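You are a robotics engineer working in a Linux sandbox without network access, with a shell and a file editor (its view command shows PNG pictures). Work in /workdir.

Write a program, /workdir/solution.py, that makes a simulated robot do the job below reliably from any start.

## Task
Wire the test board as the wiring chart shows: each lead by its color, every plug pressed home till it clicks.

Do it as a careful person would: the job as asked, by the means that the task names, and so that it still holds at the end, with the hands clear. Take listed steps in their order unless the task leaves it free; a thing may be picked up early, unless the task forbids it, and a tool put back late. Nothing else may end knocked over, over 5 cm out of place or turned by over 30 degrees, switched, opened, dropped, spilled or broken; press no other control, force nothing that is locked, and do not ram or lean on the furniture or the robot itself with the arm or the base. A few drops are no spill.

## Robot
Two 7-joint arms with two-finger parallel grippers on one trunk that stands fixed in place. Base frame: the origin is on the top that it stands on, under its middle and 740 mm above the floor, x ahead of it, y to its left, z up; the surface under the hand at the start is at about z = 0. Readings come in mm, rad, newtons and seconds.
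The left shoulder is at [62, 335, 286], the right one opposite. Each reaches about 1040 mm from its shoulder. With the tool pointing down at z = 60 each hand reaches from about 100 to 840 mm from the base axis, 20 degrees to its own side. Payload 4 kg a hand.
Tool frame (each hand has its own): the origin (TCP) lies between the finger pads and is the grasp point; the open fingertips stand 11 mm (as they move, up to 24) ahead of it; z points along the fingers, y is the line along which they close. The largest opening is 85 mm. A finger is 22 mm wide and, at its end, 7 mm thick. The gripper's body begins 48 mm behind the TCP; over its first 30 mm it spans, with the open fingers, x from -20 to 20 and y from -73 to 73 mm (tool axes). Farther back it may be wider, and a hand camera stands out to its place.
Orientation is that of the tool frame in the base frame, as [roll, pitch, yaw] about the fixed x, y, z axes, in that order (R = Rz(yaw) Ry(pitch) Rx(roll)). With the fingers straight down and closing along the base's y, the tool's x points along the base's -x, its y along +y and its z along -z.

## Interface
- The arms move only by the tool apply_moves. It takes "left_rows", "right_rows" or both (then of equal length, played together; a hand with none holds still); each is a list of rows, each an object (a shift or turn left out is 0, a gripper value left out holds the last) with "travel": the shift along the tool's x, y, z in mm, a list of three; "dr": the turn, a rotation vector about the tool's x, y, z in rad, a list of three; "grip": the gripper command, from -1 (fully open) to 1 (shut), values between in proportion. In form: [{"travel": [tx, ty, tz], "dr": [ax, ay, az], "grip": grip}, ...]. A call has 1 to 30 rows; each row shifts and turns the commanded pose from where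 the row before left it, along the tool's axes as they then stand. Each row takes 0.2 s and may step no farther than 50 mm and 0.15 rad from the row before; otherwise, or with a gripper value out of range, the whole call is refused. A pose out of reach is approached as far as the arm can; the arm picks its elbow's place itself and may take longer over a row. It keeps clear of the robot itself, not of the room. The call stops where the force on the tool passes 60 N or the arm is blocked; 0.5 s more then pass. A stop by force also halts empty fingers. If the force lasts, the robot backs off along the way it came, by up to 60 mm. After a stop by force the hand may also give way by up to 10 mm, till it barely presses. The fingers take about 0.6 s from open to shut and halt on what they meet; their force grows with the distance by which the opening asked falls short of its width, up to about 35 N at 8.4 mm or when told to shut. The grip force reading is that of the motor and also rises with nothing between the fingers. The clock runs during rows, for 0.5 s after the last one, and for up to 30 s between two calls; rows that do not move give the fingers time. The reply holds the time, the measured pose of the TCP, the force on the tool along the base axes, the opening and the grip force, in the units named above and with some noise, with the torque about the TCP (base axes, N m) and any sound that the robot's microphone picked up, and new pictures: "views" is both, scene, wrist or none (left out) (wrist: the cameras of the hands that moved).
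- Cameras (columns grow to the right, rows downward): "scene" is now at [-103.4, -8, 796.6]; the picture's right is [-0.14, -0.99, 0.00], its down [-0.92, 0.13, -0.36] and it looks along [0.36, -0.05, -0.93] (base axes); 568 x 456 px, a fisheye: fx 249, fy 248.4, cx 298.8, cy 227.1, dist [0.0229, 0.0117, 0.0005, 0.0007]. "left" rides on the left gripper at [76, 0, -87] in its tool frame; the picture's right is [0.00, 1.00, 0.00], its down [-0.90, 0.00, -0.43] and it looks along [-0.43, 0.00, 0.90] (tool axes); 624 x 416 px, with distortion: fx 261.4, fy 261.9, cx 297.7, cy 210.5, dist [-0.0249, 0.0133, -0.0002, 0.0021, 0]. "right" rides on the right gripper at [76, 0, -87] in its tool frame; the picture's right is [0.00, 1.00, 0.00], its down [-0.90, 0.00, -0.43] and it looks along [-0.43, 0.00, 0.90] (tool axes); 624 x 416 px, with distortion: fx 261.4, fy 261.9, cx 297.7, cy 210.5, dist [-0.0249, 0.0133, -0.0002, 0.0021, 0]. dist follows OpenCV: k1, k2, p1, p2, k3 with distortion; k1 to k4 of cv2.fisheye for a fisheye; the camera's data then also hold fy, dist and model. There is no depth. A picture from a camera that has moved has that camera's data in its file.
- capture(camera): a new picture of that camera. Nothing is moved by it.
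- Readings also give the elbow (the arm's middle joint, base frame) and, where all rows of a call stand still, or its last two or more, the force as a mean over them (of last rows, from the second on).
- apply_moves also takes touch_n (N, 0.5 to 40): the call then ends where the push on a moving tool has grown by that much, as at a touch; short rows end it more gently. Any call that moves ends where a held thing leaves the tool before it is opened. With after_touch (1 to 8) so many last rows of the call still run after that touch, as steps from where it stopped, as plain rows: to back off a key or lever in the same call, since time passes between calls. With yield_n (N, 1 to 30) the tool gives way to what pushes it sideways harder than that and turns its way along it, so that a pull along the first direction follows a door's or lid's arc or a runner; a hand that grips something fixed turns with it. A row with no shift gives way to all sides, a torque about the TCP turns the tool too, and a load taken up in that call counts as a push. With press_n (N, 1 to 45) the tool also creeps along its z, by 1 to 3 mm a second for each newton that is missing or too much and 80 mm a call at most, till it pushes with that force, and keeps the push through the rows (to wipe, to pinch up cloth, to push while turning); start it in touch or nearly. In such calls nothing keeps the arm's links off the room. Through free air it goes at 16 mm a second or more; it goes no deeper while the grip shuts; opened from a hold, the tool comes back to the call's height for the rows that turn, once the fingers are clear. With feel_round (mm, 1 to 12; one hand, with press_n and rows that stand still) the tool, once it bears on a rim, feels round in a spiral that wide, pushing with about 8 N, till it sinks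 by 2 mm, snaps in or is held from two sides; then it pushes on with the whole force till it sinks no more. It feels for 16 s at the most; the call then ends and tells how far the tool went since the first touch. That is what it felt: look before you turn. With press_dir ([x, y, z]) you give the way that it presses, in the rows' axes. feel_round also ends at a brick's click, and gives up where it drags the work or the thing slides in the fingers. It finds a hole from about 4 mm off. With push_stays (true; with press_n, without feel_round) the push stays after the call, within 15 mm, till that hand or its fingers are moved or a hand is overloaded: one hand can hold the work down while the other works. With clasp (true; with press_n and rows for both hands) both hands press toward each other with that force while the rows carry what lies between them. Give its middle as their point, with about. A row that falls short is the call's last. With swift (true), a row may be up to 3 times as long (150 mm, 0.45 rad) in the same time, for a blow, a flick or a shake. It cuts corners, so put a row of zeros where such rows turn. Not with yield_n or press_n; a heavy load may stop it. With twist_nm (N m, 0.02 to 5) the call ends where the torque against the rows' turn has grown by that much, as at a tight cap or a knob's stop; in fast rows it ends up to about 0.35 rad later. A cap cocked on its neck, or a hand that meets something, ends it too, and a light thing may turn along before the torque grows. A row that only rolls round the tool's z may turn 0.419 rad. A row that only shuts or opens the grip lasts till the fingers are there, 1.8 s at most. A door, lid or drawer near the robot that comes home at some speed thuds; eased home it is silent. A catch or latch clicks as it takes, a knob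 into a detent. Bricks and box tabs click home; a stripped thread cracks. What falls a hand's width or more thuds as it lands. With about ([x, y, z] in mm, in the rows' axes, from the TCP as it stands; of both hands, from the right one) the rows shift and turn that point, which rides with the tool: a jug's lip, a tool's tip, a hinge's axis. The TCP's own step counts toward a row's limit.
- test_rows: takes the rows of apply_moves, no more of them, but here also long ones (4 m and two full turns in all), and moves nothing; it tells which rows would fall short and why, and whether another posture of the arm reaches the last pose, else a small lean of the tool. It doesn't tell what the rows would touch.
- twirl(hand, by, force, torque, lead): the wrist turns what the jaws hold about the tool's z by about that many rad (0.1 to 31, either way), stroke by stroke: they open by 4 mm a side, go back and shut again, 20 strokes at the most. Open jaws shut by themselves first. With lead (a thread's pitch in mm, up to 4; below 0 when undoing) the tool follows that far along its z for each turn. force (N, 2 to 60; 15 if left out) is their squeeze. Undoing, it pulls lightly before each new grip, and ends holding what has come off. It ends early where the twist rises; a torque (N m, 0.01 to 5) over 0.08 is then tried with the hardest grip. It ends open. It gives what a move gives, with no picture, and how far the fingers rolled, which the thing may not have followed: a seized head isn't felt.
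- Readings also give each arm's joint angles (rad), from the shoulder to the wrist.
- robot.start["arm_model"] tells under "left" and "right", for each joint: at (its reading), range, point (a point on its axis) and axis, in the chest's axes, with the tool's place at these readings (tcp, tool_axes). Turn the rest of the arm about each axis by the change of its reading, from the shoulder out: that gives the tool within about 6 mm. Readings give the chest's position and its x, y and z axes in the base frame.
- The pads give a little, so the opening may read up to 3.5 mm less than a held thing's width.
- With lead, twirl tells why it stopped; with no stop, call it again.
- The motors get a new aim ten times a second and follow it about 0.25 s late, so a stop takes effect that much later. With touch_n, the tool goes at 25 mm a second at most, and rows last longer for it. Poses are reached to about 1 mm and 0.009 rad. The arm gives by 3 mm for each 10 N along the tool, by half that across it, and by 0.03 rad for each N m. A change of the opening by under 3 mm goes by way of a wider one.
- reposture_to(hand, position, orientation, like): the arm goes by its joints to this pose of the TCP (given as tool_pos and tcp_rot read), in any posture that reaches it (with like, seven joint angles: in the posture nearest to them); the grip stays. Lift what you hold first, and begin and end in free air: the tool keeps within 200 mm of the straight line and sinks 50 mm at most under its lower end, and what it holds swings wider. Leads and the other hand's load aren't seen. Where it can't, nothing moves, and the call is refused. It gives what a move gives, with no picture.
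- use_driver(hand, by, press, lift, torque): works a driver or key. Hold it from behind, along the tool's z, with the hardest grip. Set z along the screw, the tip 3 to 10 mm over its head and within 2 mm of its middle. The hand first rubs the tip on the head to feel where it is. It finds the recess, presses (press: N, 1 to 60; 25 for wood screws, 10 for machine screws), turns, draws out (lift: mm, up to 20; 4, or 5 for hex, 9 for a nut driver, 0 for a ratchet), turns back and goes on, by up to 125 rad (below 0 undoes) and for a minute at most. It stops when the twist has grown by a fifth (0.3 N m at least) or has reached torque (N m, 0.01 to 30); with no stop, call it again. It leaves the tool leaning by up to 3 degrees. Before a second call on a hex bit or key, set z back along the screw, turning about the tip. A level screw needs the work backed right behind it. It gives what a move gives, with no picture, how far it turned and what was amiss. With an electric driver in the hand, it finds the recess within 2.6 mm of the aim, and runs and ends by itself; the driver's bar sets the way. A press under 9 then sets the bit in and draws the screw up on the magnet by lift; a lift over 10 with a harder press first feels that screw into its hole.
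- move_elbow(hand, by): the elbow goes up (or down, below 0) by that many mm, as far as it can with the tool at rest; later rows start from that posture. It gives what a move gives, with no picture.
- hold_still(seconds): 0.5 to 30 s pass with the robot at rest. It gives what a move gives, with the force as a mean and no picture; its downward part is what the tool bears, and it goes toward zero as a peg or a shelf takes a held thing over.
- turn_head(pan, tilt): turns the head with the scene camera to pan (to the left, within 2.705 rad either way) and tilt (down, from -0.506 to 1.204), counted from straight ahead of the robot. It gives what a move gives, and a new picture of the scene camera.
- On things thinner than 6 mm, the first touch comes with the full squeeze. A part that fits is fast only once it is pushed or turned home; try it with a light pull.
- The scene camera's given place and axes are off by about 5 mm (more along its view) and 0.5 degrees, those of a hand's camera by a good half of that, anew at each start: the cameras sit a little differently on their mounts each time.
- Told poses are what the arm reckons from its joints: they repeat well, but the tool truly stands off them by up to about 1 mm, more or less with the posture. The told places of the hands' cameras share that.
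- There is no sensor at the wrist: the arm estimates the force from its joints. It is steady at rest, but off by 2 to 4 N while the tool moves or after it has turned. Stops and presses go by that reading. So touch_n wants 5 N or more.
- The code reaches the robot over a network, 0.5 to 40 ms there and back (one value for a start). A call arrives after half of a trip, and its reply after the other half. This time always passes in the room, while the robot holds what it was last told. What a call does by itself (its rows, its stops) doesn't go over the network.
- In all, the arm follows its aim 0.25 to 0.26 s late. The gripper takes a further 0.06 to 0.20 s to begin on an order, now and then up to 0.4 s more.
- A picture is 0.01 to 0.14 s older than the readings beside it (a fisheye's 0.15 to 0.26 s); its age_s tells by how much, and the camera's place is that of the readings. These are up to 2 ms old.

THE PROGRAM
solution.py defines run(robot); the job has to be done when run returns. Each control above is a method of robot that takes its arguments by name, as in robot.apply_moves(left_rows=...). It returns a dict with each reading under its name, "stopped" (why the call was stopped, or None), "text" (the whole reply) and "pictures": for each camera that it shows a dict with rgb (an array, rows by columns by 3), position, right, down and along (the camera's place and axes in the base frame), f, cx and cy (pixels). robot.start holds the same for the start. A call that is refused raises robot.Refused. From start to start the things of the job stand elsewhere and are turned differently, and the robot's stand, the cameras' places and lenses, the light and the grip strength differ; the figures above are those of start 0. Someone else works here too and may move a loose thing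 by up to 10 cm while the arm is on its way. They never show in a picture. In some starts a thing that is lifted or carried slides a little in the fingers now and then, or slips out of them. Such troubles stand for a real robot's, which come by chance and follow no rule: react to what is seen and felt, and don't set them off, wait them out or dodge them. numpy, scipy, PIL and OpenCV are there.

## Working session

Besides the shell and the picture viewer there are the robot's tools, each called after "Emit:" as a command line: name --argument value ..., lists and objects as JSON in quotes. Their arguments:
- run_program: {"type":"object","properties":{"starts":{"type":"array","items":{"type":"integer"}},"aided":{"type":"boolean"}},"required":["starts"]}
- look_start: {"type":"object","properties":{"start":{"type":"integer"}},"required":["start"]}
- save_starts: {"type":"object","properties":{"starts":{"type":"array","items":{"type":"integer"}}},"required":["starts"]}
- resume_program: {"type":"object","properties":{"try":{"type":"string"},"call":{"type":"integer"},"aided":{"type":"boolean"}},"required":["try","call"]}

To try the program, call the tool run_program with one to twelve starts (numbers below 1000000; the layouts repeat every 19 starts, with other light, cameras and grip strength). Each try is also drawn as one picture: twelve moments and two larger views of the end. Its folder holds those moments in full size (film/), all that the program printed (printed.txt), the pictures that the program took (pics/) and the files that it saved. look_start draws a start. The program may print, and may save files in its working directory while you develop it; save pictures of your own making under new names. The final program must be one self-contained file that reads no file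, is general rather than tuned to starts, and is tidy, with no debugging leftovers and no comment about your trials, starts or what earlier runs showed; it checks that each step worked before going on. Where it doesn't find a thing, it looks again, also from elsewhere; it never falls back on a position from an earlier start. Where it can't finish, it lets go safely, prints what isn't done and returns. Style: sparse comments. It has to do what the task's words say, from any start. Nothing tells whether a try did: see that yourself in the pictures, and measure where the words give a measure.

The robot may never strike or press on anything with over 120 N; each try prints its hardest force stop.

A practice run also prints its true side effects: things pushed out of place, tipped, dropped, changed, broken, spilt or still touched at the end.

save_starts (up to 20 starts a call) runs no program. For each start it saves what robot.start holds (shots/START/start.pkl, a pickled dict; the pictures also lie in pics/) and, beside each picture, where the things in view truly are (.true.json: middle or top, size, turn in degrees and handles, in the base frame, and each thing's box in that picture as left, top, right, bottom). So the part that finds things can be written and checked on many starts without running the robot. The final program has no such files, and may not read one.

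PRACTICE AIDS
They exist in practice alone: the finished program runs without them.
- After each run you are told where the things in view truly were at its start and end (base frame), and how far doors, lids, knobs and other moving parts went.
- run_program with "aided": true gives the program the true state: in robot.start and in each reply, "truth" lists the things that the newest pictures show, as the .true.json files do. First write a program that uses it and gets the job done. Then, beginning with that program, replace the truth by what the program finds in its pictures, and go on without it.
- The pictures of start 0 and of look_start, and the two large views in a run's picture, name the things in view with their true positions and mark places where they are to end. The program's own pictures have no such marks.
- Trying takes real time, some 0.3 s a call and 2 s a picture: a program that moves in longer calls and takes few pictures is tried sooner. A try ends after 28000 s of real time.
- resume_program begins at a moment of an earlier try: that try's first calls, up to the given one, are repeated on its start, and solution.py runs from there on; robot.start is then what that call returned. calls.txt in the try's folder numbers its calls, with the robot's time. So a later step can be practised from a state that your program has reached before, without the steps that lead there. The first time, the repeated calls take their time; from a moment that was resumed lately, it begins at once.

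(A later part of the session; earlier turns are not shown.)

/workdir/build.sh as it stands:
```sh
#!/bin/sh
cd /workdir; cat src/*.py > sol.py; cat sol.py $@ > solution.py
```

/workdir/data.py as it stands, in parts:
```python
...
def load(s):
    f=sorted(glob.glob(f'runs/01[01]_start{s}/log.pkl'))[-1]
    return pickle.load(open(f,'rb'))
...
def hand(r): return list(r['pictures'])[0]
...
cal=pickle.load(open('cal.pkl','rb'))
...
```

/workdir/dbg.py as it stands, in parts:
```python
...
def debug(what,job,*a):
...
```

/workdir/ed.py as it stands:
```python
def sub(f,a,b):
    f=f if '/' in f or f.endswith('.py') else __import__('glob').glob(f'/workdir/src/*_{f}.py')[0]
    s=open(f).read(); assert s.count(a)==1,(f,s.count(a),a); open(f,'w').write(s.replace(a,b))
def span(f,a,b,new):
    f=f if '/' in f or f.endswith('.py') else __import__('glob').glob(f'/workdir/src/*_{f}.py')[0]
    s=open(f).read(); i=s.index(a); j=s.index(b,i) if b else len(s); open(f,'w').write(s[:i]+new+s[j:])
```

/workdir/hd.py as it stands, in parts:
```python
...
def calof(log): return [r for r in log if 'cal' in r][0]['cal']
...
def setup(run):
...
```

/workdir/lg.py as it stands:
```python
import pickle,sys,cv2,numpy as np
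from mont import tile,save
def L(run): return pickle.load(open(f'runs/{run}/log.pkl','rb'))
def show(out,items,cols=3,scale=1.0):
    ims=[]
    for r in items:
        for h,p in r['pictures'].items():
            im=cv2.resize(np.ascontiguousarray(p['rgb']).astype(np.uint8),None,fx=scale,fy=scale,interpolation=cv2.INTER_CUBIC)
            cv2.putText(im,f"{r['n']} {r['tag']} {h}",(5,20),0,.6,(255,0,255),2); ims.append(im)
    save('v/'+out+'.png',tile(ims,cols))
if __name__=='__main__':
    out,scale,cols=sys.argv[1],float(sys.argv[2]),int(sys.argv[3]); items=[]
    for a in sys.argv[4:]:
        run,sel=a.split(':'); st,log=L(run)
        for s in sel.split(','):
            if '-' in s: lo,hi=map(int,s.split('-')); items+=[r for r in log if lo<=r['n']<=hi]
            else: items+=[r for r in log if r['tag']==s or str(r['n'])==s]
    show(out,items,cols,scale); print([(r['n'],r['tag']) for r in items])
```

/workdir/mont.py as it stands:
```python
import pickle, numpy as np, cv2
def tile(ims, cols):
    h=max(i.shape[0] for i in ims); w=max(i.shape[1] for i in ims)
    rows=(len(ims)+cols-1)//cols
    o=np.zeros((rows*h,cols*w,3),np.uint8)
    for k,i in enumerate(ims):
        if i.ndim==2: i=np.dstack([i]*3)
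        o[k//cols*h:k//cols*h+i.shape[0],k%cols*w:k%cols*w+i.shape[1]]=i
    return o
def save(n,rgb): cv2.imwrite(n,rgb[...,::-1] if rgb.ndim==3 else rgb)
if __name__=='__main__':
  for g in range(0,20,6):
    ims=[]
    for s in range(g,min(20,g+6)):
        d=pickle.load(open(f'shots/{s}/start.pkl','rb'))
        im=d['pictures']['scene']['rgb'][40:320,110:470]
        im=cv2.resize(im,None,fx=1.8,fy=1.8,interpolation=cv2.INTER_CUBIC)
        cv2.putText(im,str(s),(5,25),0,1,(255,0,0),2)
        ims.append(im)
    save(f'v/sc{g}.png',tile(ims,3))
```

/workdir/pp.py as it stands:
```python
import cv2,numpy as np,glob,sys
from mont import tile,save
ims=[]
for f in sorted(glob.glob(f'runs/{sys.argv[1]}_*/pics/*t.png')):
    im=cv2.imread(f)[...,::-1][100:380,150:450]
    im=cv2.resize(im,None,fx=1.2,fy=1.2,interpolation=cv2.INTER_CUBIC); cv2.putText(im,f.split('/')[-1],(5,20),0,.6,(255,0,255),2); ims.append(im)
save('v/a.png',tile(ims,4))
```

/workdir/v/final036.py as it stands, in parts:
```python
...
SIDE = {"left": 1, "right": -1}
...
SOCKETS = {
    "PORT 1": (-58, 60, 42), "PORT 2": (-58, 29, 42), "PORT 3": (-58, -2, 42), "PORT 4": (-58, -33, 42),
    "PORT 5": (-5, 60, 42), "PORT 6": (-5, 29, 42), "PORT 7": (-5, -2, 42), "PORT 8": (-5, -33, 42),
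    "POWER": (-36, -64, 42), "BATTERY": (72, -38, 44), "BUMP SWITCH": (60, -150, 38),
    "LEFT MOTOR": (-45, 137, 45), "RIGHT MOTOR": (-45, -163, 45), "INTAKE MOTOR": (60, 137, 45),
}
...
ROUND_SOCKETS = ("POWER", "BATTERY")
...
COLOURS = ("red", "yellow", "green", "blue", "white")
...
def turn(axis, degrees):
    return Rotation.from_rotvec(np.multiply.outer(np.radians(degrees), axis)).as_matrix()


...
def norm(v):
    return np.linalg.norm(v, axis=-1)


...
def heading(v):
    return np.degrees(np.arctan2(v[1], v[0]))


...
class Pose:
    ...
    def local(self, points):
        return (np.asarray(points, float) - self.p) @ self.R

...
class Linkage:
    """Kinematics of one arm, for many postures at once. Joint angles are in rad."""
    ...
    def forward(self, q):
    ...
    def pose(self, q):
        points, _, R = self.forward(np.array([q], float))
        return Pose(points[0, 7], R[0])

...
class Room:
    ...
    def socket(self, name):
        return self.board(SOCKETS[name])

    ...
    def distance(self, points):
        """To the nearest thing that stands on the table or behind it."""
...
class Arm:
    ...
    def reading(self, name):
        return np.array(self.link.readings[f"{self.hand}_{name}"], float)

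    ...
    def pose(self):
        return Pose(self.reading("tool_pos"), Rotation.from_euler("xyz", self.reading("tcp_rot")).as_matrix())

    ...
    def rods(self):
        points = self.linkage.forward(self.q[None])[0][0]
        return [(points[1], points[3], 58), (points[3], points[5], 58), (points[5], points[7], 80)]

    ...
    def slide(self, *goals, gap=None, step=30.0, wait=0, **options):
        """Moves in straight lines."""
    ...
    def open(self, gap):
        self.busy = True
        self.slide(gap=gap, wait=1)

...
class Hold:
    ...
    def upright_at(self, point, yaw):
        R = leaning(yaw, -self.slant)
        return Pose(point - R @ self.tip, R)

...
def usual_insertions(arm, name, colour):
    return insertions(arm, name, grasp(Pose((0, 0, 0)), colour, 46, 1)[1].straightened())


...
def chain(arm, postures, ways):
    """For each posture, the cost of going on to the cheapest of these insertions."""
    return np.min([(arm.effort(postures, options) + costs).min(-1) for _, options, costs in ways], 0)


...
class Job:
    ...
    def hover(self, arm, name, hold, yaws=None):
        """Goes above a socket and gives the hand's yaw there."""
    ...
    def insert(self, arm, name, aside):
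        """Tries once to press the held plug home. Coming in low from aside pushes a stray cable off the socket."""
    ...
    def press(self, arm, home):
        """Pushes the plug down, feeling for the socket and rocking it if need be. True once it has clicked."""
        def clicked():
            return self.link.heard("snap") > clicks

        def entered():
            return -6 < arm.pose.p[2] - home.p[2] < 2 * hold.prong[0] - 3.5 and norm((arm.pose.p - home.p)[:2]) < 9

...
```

Emit:
resume_program --try "035_start330" --call 145 --aided true

```text
start 330: the program ran to its end; ended at 385 s after 53 calls; force stops 0; side effects: wire red lead b is still touched; wire red lead is still touched; picture: runs/041_start330/film.png
truly, at the start (base frame, mm): red lead middle [268.0, -340.0, 3.0]; red plug middle [167.0, -286.0, 7.0], turned -105.0 degrees; red plug middle [155.0, -327.0, 7.0], turned -107.0 degrees; yellow lead middle [234.0, 198.0, 3.0]; yellow plug middle [142.0, 229.0, 7.0], turned -126.0 degrees; yellow plug middle [117.0, 195.0, 7.0], turned -126.0 degrees; green lead middle [366.0, -311.0, 3.0]; green plug middle [268.0, -248.0, 7.0], turned -114.0 degrees; green plug middle [255.0, -288.0, 7.0], turned -112.0 degrees; blue lead middle [391.0, 325.0, 3.0]; blue plug middle [285.0, 370.0, 7.0], turned -103.0 degrees; blue plug middle [276.0, 329.0, 7.0], turned -103.0 degrees; white lead middle [410.0, -393.0, 3.0]; white plug middle [296.0, -411.0, 7.0], turned -70.0 degrees; white plug middle [310.0, -451.0, 7.0], turned -70.0 degrees; wiring chart middle [615.0, -119.0, 133.0], turned -93.0 degrees
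truly, at the end (base frame, mm): red lead middle [416.0, -78.0, 66.0]; red plug middle [324.0, -84.0, 55.0], turned -150.0 degrees; red plug middle [432.0, -57.0, 56.0], turned 60.0 degrees; yellow lead middle [234.0, 198.0, 3.0]; yellow plug middle [142.0, 229.0, 7.0], turned -126.0 degrees; yellow plug middle [117.0, 195.0, 7.0], turned -126.0 degrees; green lead middle [366.0, -311.0, 3.0]; green plug middle [268.0, -248.0, 7.0], turned -114.0 degrees; green plug middle [254.0, -287.0, 7.0], turned -113.0 degrees; blue lead middle [391.0, 325.0, 3.0]; blue plug middle [285.0, 370.0, 7.0], turned -103.0 degrees; blue plug middle [276.0, 329.0, 7.0], turned -103.0 degrees; white lead middle [413.0, -402.0, 3.0]; white plug middle [298.0, -414.0, 7.0], turned -80.0 degrees; white plug middle [310.0, -451.0, 7.0], turned -70.0 degrees; wiring chart middle [615.0, -119.0, 133.0], turned -93.0 degrees
start [435.8 -65.7  75.6] [ 0.5  2.7 -2. ] None [432. -58.  61.] 1
 14N [436.  -65.6  73.4] [-1.   0.8 13.6] None [432. -58.  59.] 1
0 None 14N [435.9 -65.6  73.1] [-1.8 -3.3 13.2] None [432. -58.  59.] 1
0 0 14N [435.9 -65.7  74. ] [-2.7 -3.4 13.7] None [432. -57.  60.] 1
0 180 14N [435.6 -65.4  73.4] [-3.5 -2.1 13.7] None [432. -57.  59.] 2
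0 90 14N [436.  -65.7  73.1] [-4.  -3.4 14.7] None [432. -58.  59.] 1
0 -90 14N [435.8 -65.8  73.1] [-1.8 -4.6 12.9] None [432. -58.  59.] 1
60 None 14N [440.3 -58.2  72. ] [-4.1 -2.5 13.2] None [432. -58.  58.] 2
-60 None 14N [427.4 -65.5  70.2] [-3.5 -5.2 13.2] snap [432. -57.  56.] 1
```

Emit:
resume_program --try "035_start305" --call 131 --aided true

```text
start 305: the program ran to its end; ended at 363 s after 53 calls; force stops 0; side effects: wire red lead b is still touched; wire red lead is still touched; picture: runs/042_start305/film.png
truly, at the start (base frame, mm): red lead middle [469.0, -347.0, 3.0]; red plug middle [357.0, -324.0, 7.0], turned -91.0 degrees; red plug middle [357.0, -366.0, 7.0], turned -91.0 degrees; yellow lead middle [281.0, 112.0, 36.0]; yellow plug middle [189.0, 182.0, 7.0], turned -116.0 degrees; yellow plug middle [205.0, 154.0, 7.0], turned -121.0 degrees; green lead middle [303.0, -240.0, 3.0]; green plug middle [192.0, -217.0, 7.0], turned -60.0 degrees; green plug middle [213.0, -253.0, 7.0], turned -60.0 degrees; blue lead middle [280.0, 256.0, 3.0]; blue plug middle [198.0, 337.0, 7.0], turned -124.0 degrees; blue plug middle [175.0, 302.0, 7.0], turned -124.0 degrees; white lead middle [479.0, -429.0, 3.0]; white plug middle [364.0, -424.0, 7.0], turned -82.0 degrees; white plug middle [370.0, -466.0, 7.0], turned -82.0 degrees; wiring chart middle [608.0, -5.0, 133.0], turned -94.0 degrees
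truly, at the end (base frame, mm): red lead middle [421.0, -74.0, 67.0]; red plug middle [324.0, -84.0, 54.0], turned -90.0 degrees; red plug middle [433.0, -57.0, 58.0], turned 30.0 degrees; yellow lead middle [281.0, 112.0, 36.0]; yellow plug middle [189.0, 182.0, 7.0], turned -116.0 degrees; yellow plug middle [205.0, 154.0, 7.0], turned -121.0 degrees; green lead middle [303.0, -240.0, 3.0]; green plug middle [192.0, -217.0, 7.0], turned -60.0 degrees; green plug middle [213.0, -253.0, 7.0], turned -60.0 degrees; blue lead middle [280.0, 256.0, 3.0]; blue plug middle [198.0, 337.0, 7.0], turned -124.0 degrees; blue plug middle [175.0, 302.0, 7.0], turned -124.0 degrees; white lead middle [479.0, -429.0, 3.0]; white plug middle [364.0, -424.0, 7.0], turned -82.0 degrees; wiring chart middle [608.0, -5.0, 133.0], turned -94.0 degrees; green gear middle [240.0, 550.0, 6.0], turned 46.0 degrees
start [432.  -71.9  74.4] [ 0.1  3.2 -0.4] None [432. -59.  62.] 2
 14N [432.  -71.8  73.4] [-1.7  2.4 13.4] None [432. -59.  61.] 2
0 None 14N [432.  -71.9  73.4] [-2.  -1.9 13.3] None [432. -59.  61.] 2
0 0 14N [432.3 -71.7  73.7] [-1.9 -1.3 14.3] None [432. -59.  61.] 2
0 180 14N [432.2 -70.5  74. ] [-2.5  0.3 13.9] None [432. -57.  61.] 1
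0 90 14N [431.9 -70.5  74.2] [-1.2  2.1 12.7] None [432. -57.  61.] 1
0 -90 14N [432.  -69.8  73.3] [-0.8  2.4 12.4] None [432. -57.  59.] 3
60 None 14N [442.5 -63.9  73.4] [-4.7  1.5 14.7] None [431. -57.  59.] 3
-60 None 14N [421.1 -63.7  72.2] [-1.9 -1.8 13.6] snap [433. -57.  58.] 3
```

```bash
cd /workdir && cat > solution.py <<'E'
def run(robot):
    print([l for l in robot.start["text"].split("\n") if not l.startswith(("left","chest","head"))]); print(robot.start.get("stopped"))
E
```

```text
(no output)
```

Emit:
resume_program --try "036_start406" --call 149 --aided true

```text
start 406: the program ran to its end; ended at 333 s after 0 calls; force stops 1, the hardest at 60 N; side effects: wire red lead b is still touched; wire red lead is still touched; picture: runs/043_start406/film.png
truly, at the start (base frame, mm): red lead middle [268.0, -340.0, 3.0]; yellow lead middle [234.0, 198.0, 3.0]; yellow plug middle [142.0, 229.0, 7.0], turned -126.0 degrees; yellow plug middle [117.0, 195.0, 7.0], turned -126.0 degrees; green lead middle [366.0, -311.0, 3.0]; green plug middle [268.0, -248.0, 7.0], turned -114.0 degrees; green plug middle [255.0, -288.0, 7.0], turned -112.0 degrees; blue lead middle [391.0, 325.0, 3.0]; blue plug middle [285.0, 370.0, 7.0], turned -103.0 degrees; blue plug middle [276.0, 329.0, 7.0], turned -103.0 degrees; white lead middle [410.0, -393.0, 3.0]; white plug middle [296.0, -411.0, 7.0], turned -70.0 degrees; white plug middle [310.0, -451.0, 7.0], turned -70.0 degrees; wiring chart middle [615.0, -119.0, 133.0], turned -93.0 degrees
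truly, at the end (base frame, mm): red lead middle [408.0, -65.0, 67.0]; red plug middle [432.0, -58.0, 59.0], turned 147.0 degrees; yellow lead middle [234.0, 198.0, 3.0]; yellow plug middle [142.0, 229.0, 7.0], turned -126.0 degrees; yellow plug middle [117.0, 195.0, 7.0], turned -126.0 degrees; green lead middle [366.0, -311.0, 3.0]; green plug middle [268.0, -248.0, 7.0], turned -114.0 degrees; green plug middle [255.0, -288.0, 7.0], turned -112.0 degrees; blue lead middle [391.0, 325.0, 3.0]; blue plug middle [285.0, 370.0, 7.0], turned -103.0 degrees; blue plug middle [276.0, 329.0, 7.0], turned -103.0 degrees; white lead middle [410.0, -394.0, 3.0]; white plug middle [296.0, -412.0, 7.0], turned -71.0 degrees; white plug middle [310.0, -451.0, 7.0], turned -70.0 degrees; wiring chart middle [615.0, -119.0, 133.0], turned -93.0 degrees; green gear middle [240.0, 550.0, 6.0], turned 46.0 degrees
['clock: 332.9', 'right_tool_pos: [438.1, -61.3, 73.7]', 'right_tcp_rot: [3.133, -0.035, -0.583]', 'right_wrist_force: [0.6, -0.7, 0.4]', 'right_moment: [0.28, 0.17, -0.16]', 'right_finger_gap: 13.9', 'right_grip_force: 37.9', 'right_joint angles: [0.665, 0.653, 0.038, 1.772, 0.019, 0.714, -1.23]', 'right_elbow: [265.1, -176.0, 619.9]', "right joints allow a turn about the tool's z of: [2.793, -5.236]", 'heard: snap', 'stops so far: 1, the hardest at 60 N', 'stopped in row 9 (right hand): the force on the tool passed its limit at 60 N (the readings are from after the stop); the commanded pose is now the measured one']
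stopped in row 9 (right hand): the force on the tool passed its limit at 60 N (the readings are from after the stop); the commanded pose is now the measured one
```

```bash
cd /workdir && cp -r src v/src036 && python3 - <<'E'
from ed import sub
sub('job','''    def hover(self, arm, name, hold, yaws=None):
        """Goes above a socket and gives the hand's yaw there."""
''','''    def hover(self, arm, name, hold, yaws=None, tried=()):
        """Goes above a socket and gives the hand's yaw there, if possible one unlike those tried."""
''')
sub('job','''key=lambda way: chain(arm, arm.q, [way]))''','''key=lambda way: chain(arm, arm.q, [way]) + sum(10 * ((way[0] - old + 45) % 360 < 90) for old in tried))''')
sub('job','''    def insert(self, arm, name, aside):''','''    def insert(self, arm, name, aside, tried):''')
sub('job','''self.hover(arm, name, arm.hold), arm.aim
''','''self.hover(arm, name, arm.hold, tried=tried), arm.aim
        tried.append(yaw)
''')
sub('job','''arm.hold.upright_at(socket - depth * Z, yaw)):''','''arm.hold.upright_at(socket - depth * Z, yaw), firmly=len(tried) > 3):''')
sub('job','''    def press(self, arm, home):
        """Pushes the plug down, feeling for the socket and rocking it if need be. True once it has clicked."""
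''','''    def press(self, arm, home, firmly):
        """Pushes the plug down and feels for the socket; true once it has clicked. A light push doesn't crush a cable under it."""
''')
sub('job','''        push = {"press_n": 20, "press_dir": (-Z @ home.R).tolist()}
''','''        light = 13.5 + np.clip(arm.reading("wrist_force")[2], -2.5, 2.5)
        debug("light", self, light, firmly, round(heading(-home.R[:, 0])))
        push = {"press_n": 20 if firmly else float(light), "press_dir": (-Z @ home.R).tolist()}
''')
sub('job','''        if not clicked() and entered():
            debug("push", self, arm, home, arm.slide(wait=4, **push))
        if not clicked() and arm.pose.p[2] > home.p[2] - 3:
''','''        for less in (4, 2, 0):
          if not clicked() and entered():
            debug("push", self, arm, home, arm.slide(wait=4, **push | {"press_n": push["press_n"] - less}))
        if not clicked() and arm.pose.p[2] > home.p[2] - 3 and (firmly or not entered()):
''')
sub('job','''        for angle in (4, -8, 12, -16, 8):''','''        for angle in (4, -8, 12, -16, 8) if firmly else ():''')
sub('job','''arm.slide(wait=5, yield_n=3, **push))''','''arm.slide(wait=5, yield_n=3, **dict(push, press_n=20)))''')
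sub('job','''        colour, socket = arm.hold.colour, self.room.socket(name) * (1, 1, 0)
        for attempt, aside in enumerate((0 * X, 14 * X, 0 * X, 16 * Y)):
            if attempt == 2:
''','''        colour, socket, tried = arm.hold.colour, self.room.socket(name) * (1, 1, 0), []
        for attempt, aside in enumerate((0 * X, 0 * X, 14 * X, 16 * Y, 0 * X)):
            if attempt in (2, 4):
''')
sub('job','''self.insert(arm, name, aside):''','''self.insert(arm, name, aside, tried):''')
E
./build.sh dbg.py; cat sm.sh; python3 -c "import solution"; python3 pp.py 042
```

```text
#!/bin/bash
p=$1; shift
for s in "$@"; do echo "== $s"; ./pr2.sh ${p}_start$s | grep -v ' held \| push \|station\| hover \|inspect\| plans \|REVIEW\|^{\|PORT 2.), \|All leads\|END\|had to be moved' | sed 's/^([^)]*)//; s/^\[[0-9]* #/[#/; s/\([0-9]\)\.[0-9]* /\1 /g; s/\.0\([],]\)/\1/g; s/np.float64//g' | awk '/SEATED/{gsub(/[^A-Za-z0-9 ]/,""); printf "%s%s ", substr($3,1,2), ($3=="PORT"?$4:""); next} / tow /{printf "%s ", $0; next} /pinched/{printf "pinched %s ", $NF; next} {print}' | uniq -c | sed 's/^ *1 //' | cut -c1-200 | head -${N:-40}; echo; done
```

View /workdir/v/a.png

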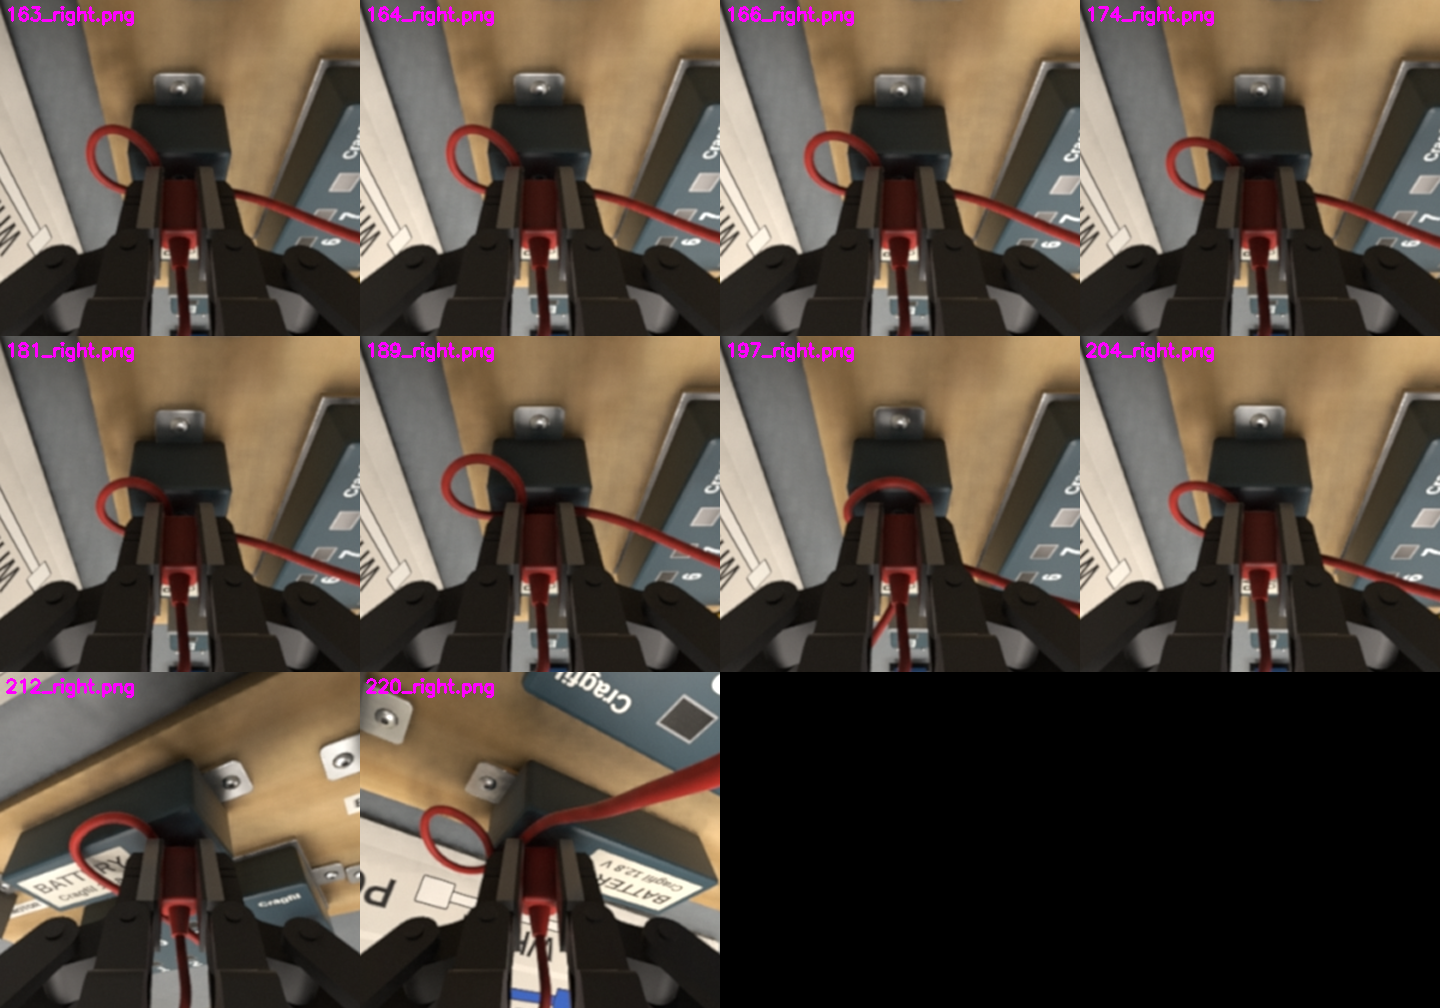

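```bash
cd /workdir && cat > t35.py <<'E'
from hd import *
import glob,re
from mont import tile,save
wrap=lambda a:(a+180)%360-180
out=[]
for run in sorted(sum((glob.glob('runs/'+a+'_*') for a in sys.argv[1:]),[])):
    run=run[5:]; st,log=L(run); cal=calof(log); B=Pose(*cal['left'][:2]); K={h:Linkage(st,h) for h in SIDE}; H={}
    for r in log:
        for t in r.get('truth',[]):
            if t['name'].endswith(' plug') and abs(t['tilt'])<25:
                for name,at in SOCKETS.items():
                    d=B.local(t['centre'])-at
                    if norm(d[:2])<6 and d[2]<22: H[name]=int(t['centre'][2]-at[2]-12)+(name not in ROUND_SOCKETS)
    seq=[];first={};ends={}
    for r in log:
        if r['tag']=='inspect' and len(r['plugs'])>1 and r['colour'] not in first: ends[r['colour']]=r['plugs'][:2]
        if r['tag']=='hover': seq=[r]
        if r['tag']=='held': seq.append(r)
        if r['tag']=='seated':
            name,c=list(r['seated'].items())[-1]; h=hand(r)
            q=np.concatenate([np.linspace(a[h+'_joint angles'],b[h+'_joint angles'],20) for a,b in zip(seq,seq[1:])])
            pts,_,R=K[h].forward(q); hd=np.degrees(np.unwrap(np.arctan2(R[:,1,1],R[:,0,1])))-90; p=pts[:,7]
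            if c not in first:
                if c not in ends: first[c]=None; continue
                o=max(ends[c],key=lambda e:norm(e[1]-p[0])); p[0]=seq[0]['plugs'][0][1]
                first[c]=(hd[-1]-hd[0],wrap(heading(p[-1]-o[1])-heading(p[0]-o[1])),p[-1],o,hd[-1]%360)
            elif first[c]:
                r1,f1,s1,o,y1=first[c]
                ph=np.degrees(np.unwrap(np.arctan2(*(p-s1).T[1::-1])))
                drift=wrap(hd[0]-heading(-o[2][:,0])); f15=wrap(ph[0]-heading(o[1]-s1))
                T0=r1+drift-2*(f1+f15); T=T0+hd[-1]-hd[0]-2*(ph[-1]-ph[0])
                out.append((c,round(T),round(T0),run[9:],name,round(y1),round(hd[-1]%360),round(r1),round(hd[-1]-hd[0]),round(f1),round(ph[-1]-ph[0]),H.get(name),list(seq[-1]['pictures'].values())[0]['rgb']))
out.sort(key=lambda o:o[:2]); pickle.dump(out,open('v/tw.pkl','wb'))
for c in COLOURS: print(c,' '.join(f"{o[1]}"+('' if not o[11] else f'(+{o[11]})') for o in out if o[0]==c))
for o in out:
    if o[0]=='red': print(*o[1:12])
E
python3 t35.py 029 035; cat > t36.py <<'E'
import pickle,cv2,sys
from mont import tile,save
ims=[]
for o in pickle.load(open('v/tw.pkl','rb')):
    if o[0]==sys.argv[1]:
        im=cv2.resize(o[12][60:400,130:470],None,fx=.72,fy=.72,interpolation=cv2.INTER_AREA); cv2.putText(im,f'{o[1]} y{o[6]} +{o[11]}',(5,20),0,.6,(255,0,255),2); ims.append(im)
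save('v/a.png',tile(ims,6))
E
python3 t36.py red
```

```text
red -361(+1) -360 -359(+1) -358 -356 -355 -354 -308 -187 -185(+1) -147 -130(+1) -128(+3) -127(+1) -125(+2) -98(+2) -76 -76 -75 -72 -46(+1) -27 4 32
yellow -273 -183 -150 -146 -90 -75 -73 -71 -68 -67(+1) -67 -65 -65 -64 -63 41 89 95 109 234 301 368 369(+2) 654
green -1258 -725 -671 -371 -367 -290 -282 -281 -210 -208 -206 -201 -20 -10 -9 0 72 74 84 152 155 365 441 513 517 522 630
blue -12 -11 -11 -10 -9 -9 -9 -8 -8 -8 -7 -7 -6 -5 -4 -4 -3 4 79 154 156 233 238 241 243
white -335 -256 -251 -54 23 24 24 25 26 26 29 29 105 106 108 111 224 226 226 228 228 376 389 570
-361 35 79 BATTERY 300 270 -50 -109 -25 143 1
-360 41 104 BATTERY 300 270 -80 -133 -52 134 0
-359 27 85 BATTERY 300 270 -81 -148 -52 119 1
-358 8 332 BATTERY 300 270 -81 -116 -54 125 0
-356 35 98 BATTERY 300 270 -49 -111 -26 140 0
-355 47 313 BATTERY 300 270 -81 -133 -54 134 0
-354 40 41 BATTERY 300 269 -49 -109 -26 143 0
-308 5 310 BATTERY 359 270 0 -139 6 87 0
-187 4 308 BATTERY 240 120 -142 68 -58 130 0
-185 2 42 BATTERY 240 120 -142 69 -58 128 1
-147 37 327 BATTERY 270 119 -105 70 -60 127 0
-130 15 94 BATTERY 300 120 -55 69 -20 107 1
-128 13 330 BATTERY 300 120 -45 71 -15 106 3
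-127 20 311 BATTERY 300 120 -44 78 -15 113 1
-125 43 69 BATTERY 331 90 -39 49 -34 109 2
-98 50 77 BATTERY 0 90 1 8 10 78 2
-76 49 91 BATTERY 360 120 -3 43 4 84 0
-76 51 309 BATTERY 360 120 -21 40 -10 84 0
-75 60 27 BATTERY 0 121 -5 47 2 91 0
-72 51 305 BATTERY 360 120 1 37 11 80 0
-46 62 312 BATTERY 0 150 -4 78 2 93 1
-27 -22 329 BATTERY 270 270 -89 201 4 103 0
4 -22 307 BATTERY 300 269 -49 225 -26 100 0
32 -22 82 BATTERY 330 270 -29 222 6 84 0
```

View /workdir/v/a.png

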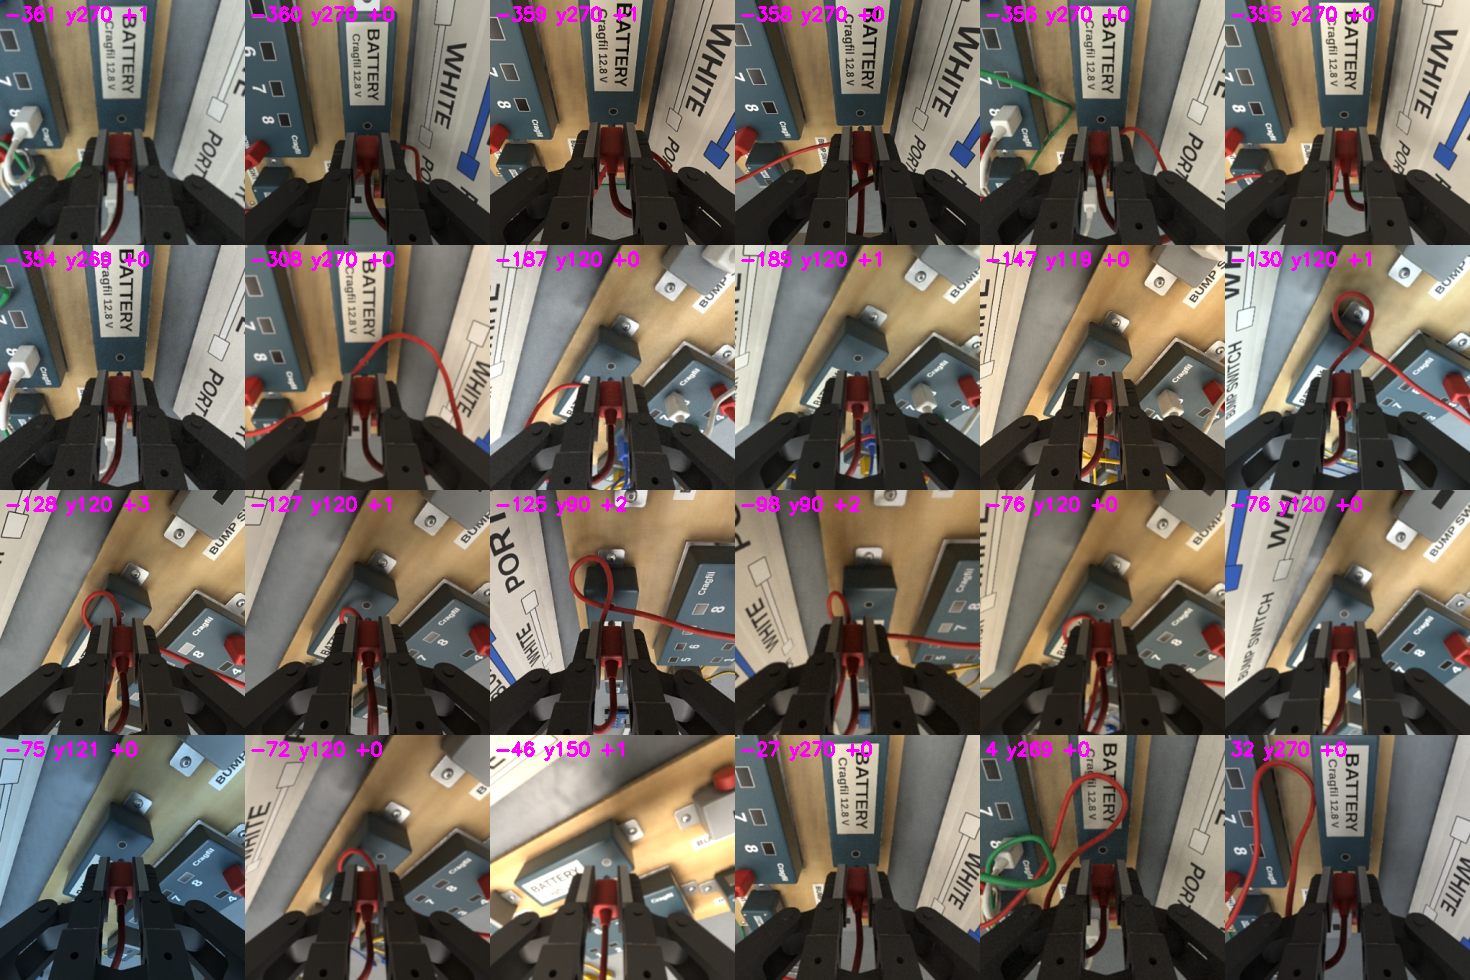

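```bash
cd /workdir && python3 - <<'E'
from ed import sub
sub('plan','''    ways = []
    for yaw in yaws or heading(arm.board.R[:, 0]) + np.array(turns):
        home = hold.upright_at(arm.board(SOCKETS[name]) - 2 * hold.prong[0] * Z, yaw)
''','''    socket, ways = arm.board(SOCKETS[name]), []
    for yaw in yaws or heading(arm.board.R[:, 0]) + np.array(turns):
        home = hold.upright_at(socket - 2 * hold.prong[0] * Z, yaw)
''')
sub('plan','''        if leeway > -0.5 and len(options):
''','''        if name in ROUND_SOCKETS:  # the cable should drop beside the housing, not curl up on top of it
            costs = costs + max(0, 2 - arm.room.distance(socket + 45 * turn(Z, [yaw])[..., 0])[0] / 14)
        if leeway > -0.5 and len(options):
''')
E
./build.sh dbg.py; cat > t37.py <<'E'
from hd import *
for run in ('035_start330','029_start77','035_start309'):
    job,log,V=setup(run); at(job,log,100); a=job.right; a.other.rest=a.other.rods()
    for name,t in (('BATTERY',job.room.socket('POWER')),('POWER',np.array([250,-320,0.]))):
        a.tether=t
        print(name,[(round(y),round(float(c.min()),1)) for y,o,c in usual_insertions(a,name,'red')])
E
python3 t37.py; sed -i 's/ held \\| push /^---\\| light \\| held \\| push /' sm.sh
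```

```text
BATTERY [(0, 5.6), (30, 5.7), (60, 3.8), (90, 2.2), (120, 1.9), (150, 0.7), (180, 0.9), (210, 0.6), (240, 0.4), (270, 0.0), (300, 0.7), (330, 2.8)]
POWER [(0, 2.4), (30, 4.2), (60, 7.4), (90, 6.8), (120, 3.9), (150, 2.3), (180, 2.0), (210, 1.4), (240, 0.7), (270, 1.2), (300, 0.5), (330, 1.4)]
BATTERY [(0, 5.6), (30, 5.6), (60, 3.8), (90, 2.2), (120, 1.9), (150, 0.8), (180, 0.9), (210, 0.7), (240, 0.4), (270, 0.0), (300, 0.7), (330, 2.8)]
POWER [(0, 3.8), (30, 6.3), (60, 9.2), (90, 7.6), (120, 5.8), (150, 4.3), (180, 3.4), (210, 3.3), (240, 2.6), (270, 2.0), (300, 2.4), (330, 3.3)]
BATTERY [(0, 5.5), (30, 5.7), (60, 3.9), (90, 2.3), (120, 1.9), (150, 0.8), (180, 0.9), (210, 0.7), (240, 0.5), (270, 0.1), (300, 0.8), (330, 2.7)]
POWER [(0, 3.7), (30, 5.9), (60, 8.9), (90, 8.3), (120, 6.0), (150, 4.5), (180, 3.4), (210, 3.7), (240, 2.7), (270, 1.9), (300, 2.0), (330, 3.6)]
```

```bash
cd /workdir && python3 - <<'E'
from ed import sub
sub('plan','''max(0, 2 - arm.room.distance(socket + 45 * turn(Z, [yaw])[..., 0])[0] / 14)''','''max(0, 28 - arm.room.distance(socket + 45 * turn(Z, [yaw])[..., 0])[0]) / 6''')
E
./build.sh dbg.py; python3 t37.py | head -2
```

```text
BATTERY [(0, 6.2), (30, 6.8), (60, 6.4), (90, 4.9), (120, 4.4), (150, 1.7), (180, 2.2), (210, 1.5), (240, 1.0), (270, 0.0), (300, 1.3), (330, 3.8)]
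POWER [(0, 5.1), (30, 6.8), (60, 10.0), (90, 9.5), (120, 6.5), (150, 5.0), (180, 4.7), (210, 3.4), (240, 1.7), (270, 2.7), (300, 1.1), (330, 3.4)]
```

Emit:
run_program --starts '[69,77,94,311,406,409,91,309,410,27,42,312]' --aided true

```text
start 69: the program ran to its end; ended at 1042 s after 550 calls; force stops 0; side effects: none; picture: runs/044_start69/film.png
truly, at the start (base frame, mm): red lead middle [291.0, -208.0, 3.0]; red plug middle [177.0, -206.0, 7.0], turned -80.0 degrees; red plug middle [184.0, -248.0, 7.0], turned -80.0 degrees; yellow lead middle [237.0, 213.0, 13.0]; yellow plug middle [161.0, 286.0, 7.0], turned -119.0 degrees; yellow plug middle [141.0, 249.0, 7.0], turned -119.0 degrees; green lead middle [514.0, -171.0, 3.0]; green plug middle [401.0, -151.0, 7.0], turned -90.0 degrees; green plug middle [401.0, -193.0, 7.0], turned -90.0 degrees; blue lead middle [359.0, 356.0, 3.0]; blue plug middle [244.0, 352.0, 7.0], turned -78.0 degrees; blue plug middle [253.0, 311.0, 7.0], turned -78.0 degrees; white lead middle [326.0, -357.0, 3.0]; white plug middle [224.0, -304.0, 7.0], turned -107.0 degrees; white plug middle [212.0, -344.0, 7.0], turned -107.0 degrees; wiring chart middle [598.0, 129.0, 133.0], turned -95.0 degrees
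truly, at the end (base frame, mm): red lead middle [425.0, 5.0, 70.0]; red plug middle [324.0, 16.0, 54.0], turned -149.0 degrees; red plug middle [432.0, 42.0, 56.0], turned -90.0 degrees; yellow lead middle [296.0, 205.0, 72.0]; yellow plug middle [302.0, 109.0, 53.0], turned 90.0 degrees; yellow plug middle [315.0, 217.0, 56.0], turned 90.0 degrees; green lead middle [348.0, 1.0, 96.0]; green plug middle [302.0, 78.0, 53.0], turned 90.0 degrees; green plug middle [315.0, -83.0, 56.0], turned -90.0 degrees; blue lead middle [338.0, 217.0, 78.0]; blue plug middle [355.0, 140.0, 53.0], turned -90.0 degrees; blue plug middle [420.0, 217.0, 56.0], turned 90.0 degrees; white lead middle [391.0, -12.0, 157.0]; white plug middle [420.0, -70.0, 49.0], turned -90.0 degrees; white plug middle [355.0, 47.0, 53.0], turned 91.0 degrees; green gear middle [240.0, 650.0, 6.0], turned 46.0 degrees
--------------------------------------------------------------------------------------------------------------------------------------------------------------------------------------------------------------------------------------------------------------------------------------------------------------------------------------------------------------------------------------------------------------------------------------------------------------------------------------------------------------------------------------------------------------------------------------------------------------------------------------------------------------------------------------------------------------------------------------------------------------------------------------------------------------------------------------------------------------------------------------------------------------------------------------------------------------------------------------------------------------------------------------------------------------------------------------------------------------------------------------------------------------------------------------------------------------------------------------------------------------------------------------------------------------------------------------------------------------------------------------------------------------------------------------------------------------------------------------------------------------------------------------------------------------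---------------------------------------------------------------------------------------------------------------------------------------------------------------------------------------------------------------------------------------------------------------------------------------------------------------------------------------------------------------------------------------------------------------------------------------------------------------------------------------------------------------------------------------------------------------------------------------------------------------------------------------------------------------------------------------------------------------------------------------------------------------------------------------------------------------------------------------------------------------------------------------------------------------------------------------------------------------------------------------------------------------
[10, set(), 10, 0, 0]

start 77: the program ran to its end; ended at 1211 s after 626 calls; force stops 0; side effects: none; picture: runs/044_start77/film.png
truly, at the start (base frame, mm): red lead middle [469.0, -347.0, 3.0]; red plug middle [357.0, -324.0, 7.0], turned -91.0 degrees; red plug middle [357.0, -366.0, 7.0], turned -91.0 degrees; yellow lead middle [281.0, 112.0, 36.0]; yellow plug middle [189.0, 182.0, 7.0], turned -116.0 degrees; yellow plug middle [205.0, 154.0, 7.0], turned -121.0 degrees; green lead middle [303.0, -240.0, 3.0]; green plug middle [192.0, -217.0, 7.0], turned -60.0 degrees; green plug middle [213.0, -253.0, 7.0], turned -60.0 degrees; blue lead middle [280.0, 256.0, 3.0]; blue plug middle [198.0, 337.0, 7.0], turned -124.0 degrees; blue plug middle [175.0, 302.0, 7.0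], turned -124.0 degrees; white lead middle [479.0, -429.0, 3.0]; white plug middle [364.0, -424.0, 7.0], turned -82.0 degrees; white plug middle [370.0, -466.0, 7.0], turned -82.0 degrees; wiring chart middle [608.0, -5.0, 133.0], turned -94.0 degrees
truly, at the end (base frame, mm): red lead middle [398.0, -126.0, 81.0]; red plug middle [324.0, -84.0, 55.0], turned -150.0 degrees; red plug middle [432.0, -58.0, 56.0], turned -90.0 degrees; yellow lead middle [266.0, 90.0, 119.0]; yellow plug middle [302.0, 10.0, 53.0], turned 88.0 degrees; yellow plug middle [315.0, 117.0, 56.0], turned 90.0 degrees; green lead middle [328.0, -87.0, 95.0]; green plug middle [301.0, -22.0, 53.0], turned -90.0 degrees; green plug middle [315.0, -183.0, 56.0], turned 90.0 degrees; blue lead middle [354.0, 125.0, 77.0]; blue plug middle [355.0, 41.0, 54.0], turned -90.0 degrees; blue plug middle [420.0, 117.0, 56.0], turned 89.0 degrees; white lead middle [389.0, -121.0, 146.0]; white plug middle [420.0, -169.0, 49.0], turned -90.0 degrees; white plug middle [355.0, -53.0, 53.0], turned -90.0 degrees; green gear middle [240.0, 550.0, 6.0], turned 46.0 degrees
--------------------------------------------------------------------------------------------------------------------------------------------------------------------------------------------------------------------------------------------------------------------------------------------------------------------------------------------------------------------------------------------------------------------------------------------------------------------------------------------------------------------------------------------------------------------------------------------------------------------------------------------------------------------------------------------------------------------------------------------------------------------------------------------------------------------------------------------------------------------------------------------------------------------------------------------------------------------------------------------------------------------------------------------------------------------------------------------------------------------------------------------------------------------------------------------------------------------------------------------------------------------------------------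---------------------------------------------------------------------------------------------------------------------------------------------------------------------------------------------------------------------------------------------------------------------------------------------------------------------------------------------------------------------------------------------------------------------------------------------------------------------------------------------------------------------------------------------------------------------------------------------------------------------------------------------------------------------------------------------------------------------------------------------------------------------------------------------------------------------------------------------------------------------------------------------------------------------------------------------------------------------------------------------------------------------------------------------------------------------------------------------------------------------------------------------------------------------------------------------------------------------------------------------------------------------------------------
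[10, set(), 10, 0, 0]

start 94: the program ran to its end; ended at 1093 s after 567 calls; force stops 0; side effects: none; picture: runs/044_start94/film.png
truly, at the start (base frame, mm): red lead middle [280.0, -275.0, 3.0]; red plug middle [170.0, -245.0, 7.0], turned -95.0 degrees; red plug middle [167.0, -287.0, 7.0], turned -95.0 degrees; yellow lead middle [315.0, 263.0, 27.0]; yellow plug middle [209.0, 276.0, 7.0], turned -80.0 degrees; yellow plug middle [216.0, 234.0, 7.0], turned -80.0 degrees; green lead middle [280.0, -144.0, 3.0]; green plug middle [164.0, -122.0, 7.0], turned -79.0 degrees; green plug middle [172.0, -164.0, 7.0], turned -79.0 degrees; blue lead middle [296.0, 395.0, 3.0]; blue plug middle [184.0, 373.0, 7.0], turned -90.0 degrees; white lead middle [508.0, -298.0, 3.0]; white plug middle [393.0, -301.0, 7.0], turned -78.0 degrees; white plug middle [402.0, -342.0, 7.0], turned -78.0 degrees; wiring chart middle [602.0, 32.0, 133.0], turned -84.0 degrees; lift motor middle [325.0, 530.0, 17.0], turned -86.0 degrees
truly, at the end (base frame, mm): red lead middle [421.0, -9.0, 78.0]; red plug middle [324.0, 16.0, 54.0], turned -150.0 degrees; red plug middle [432.0, 42.0, 56.0], turned 179.0 degrees; yellow lead middle [273.0, 199.0, 81.0]; yellow plug middle [302.0, 109.0, 53.0], turned -89.0 degrees; yellow plug middle [315.0, 217.0, 56.0], turned 90.0 degrees; green lead middle [347.0, 8.0, 95.0]; green plug middle [315.0, -83.0, 56.0], turned 90.0 degrees; green plug middle [302.0, 79.0, 53.0], turned -91.0 degrees; blue lead middle [331.0, 190.0, 67.0]; blue plug middle [355.0, 140.0, 53.0], turned 89.0 degrees; blue plug middle [420.0, 217.0, 56.0], turned 90.0 degrees; white lead middle [356.0, -53.0, 86.0]; white plug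 middle [420.0, -70.0, 49.0], turned -90.0 degrees; white plug middle [355.0, 47.0, 53.0], turned -90.0 degrees; green gear middle [240.0, 650.0, 6.0], turned 46.0 degrees
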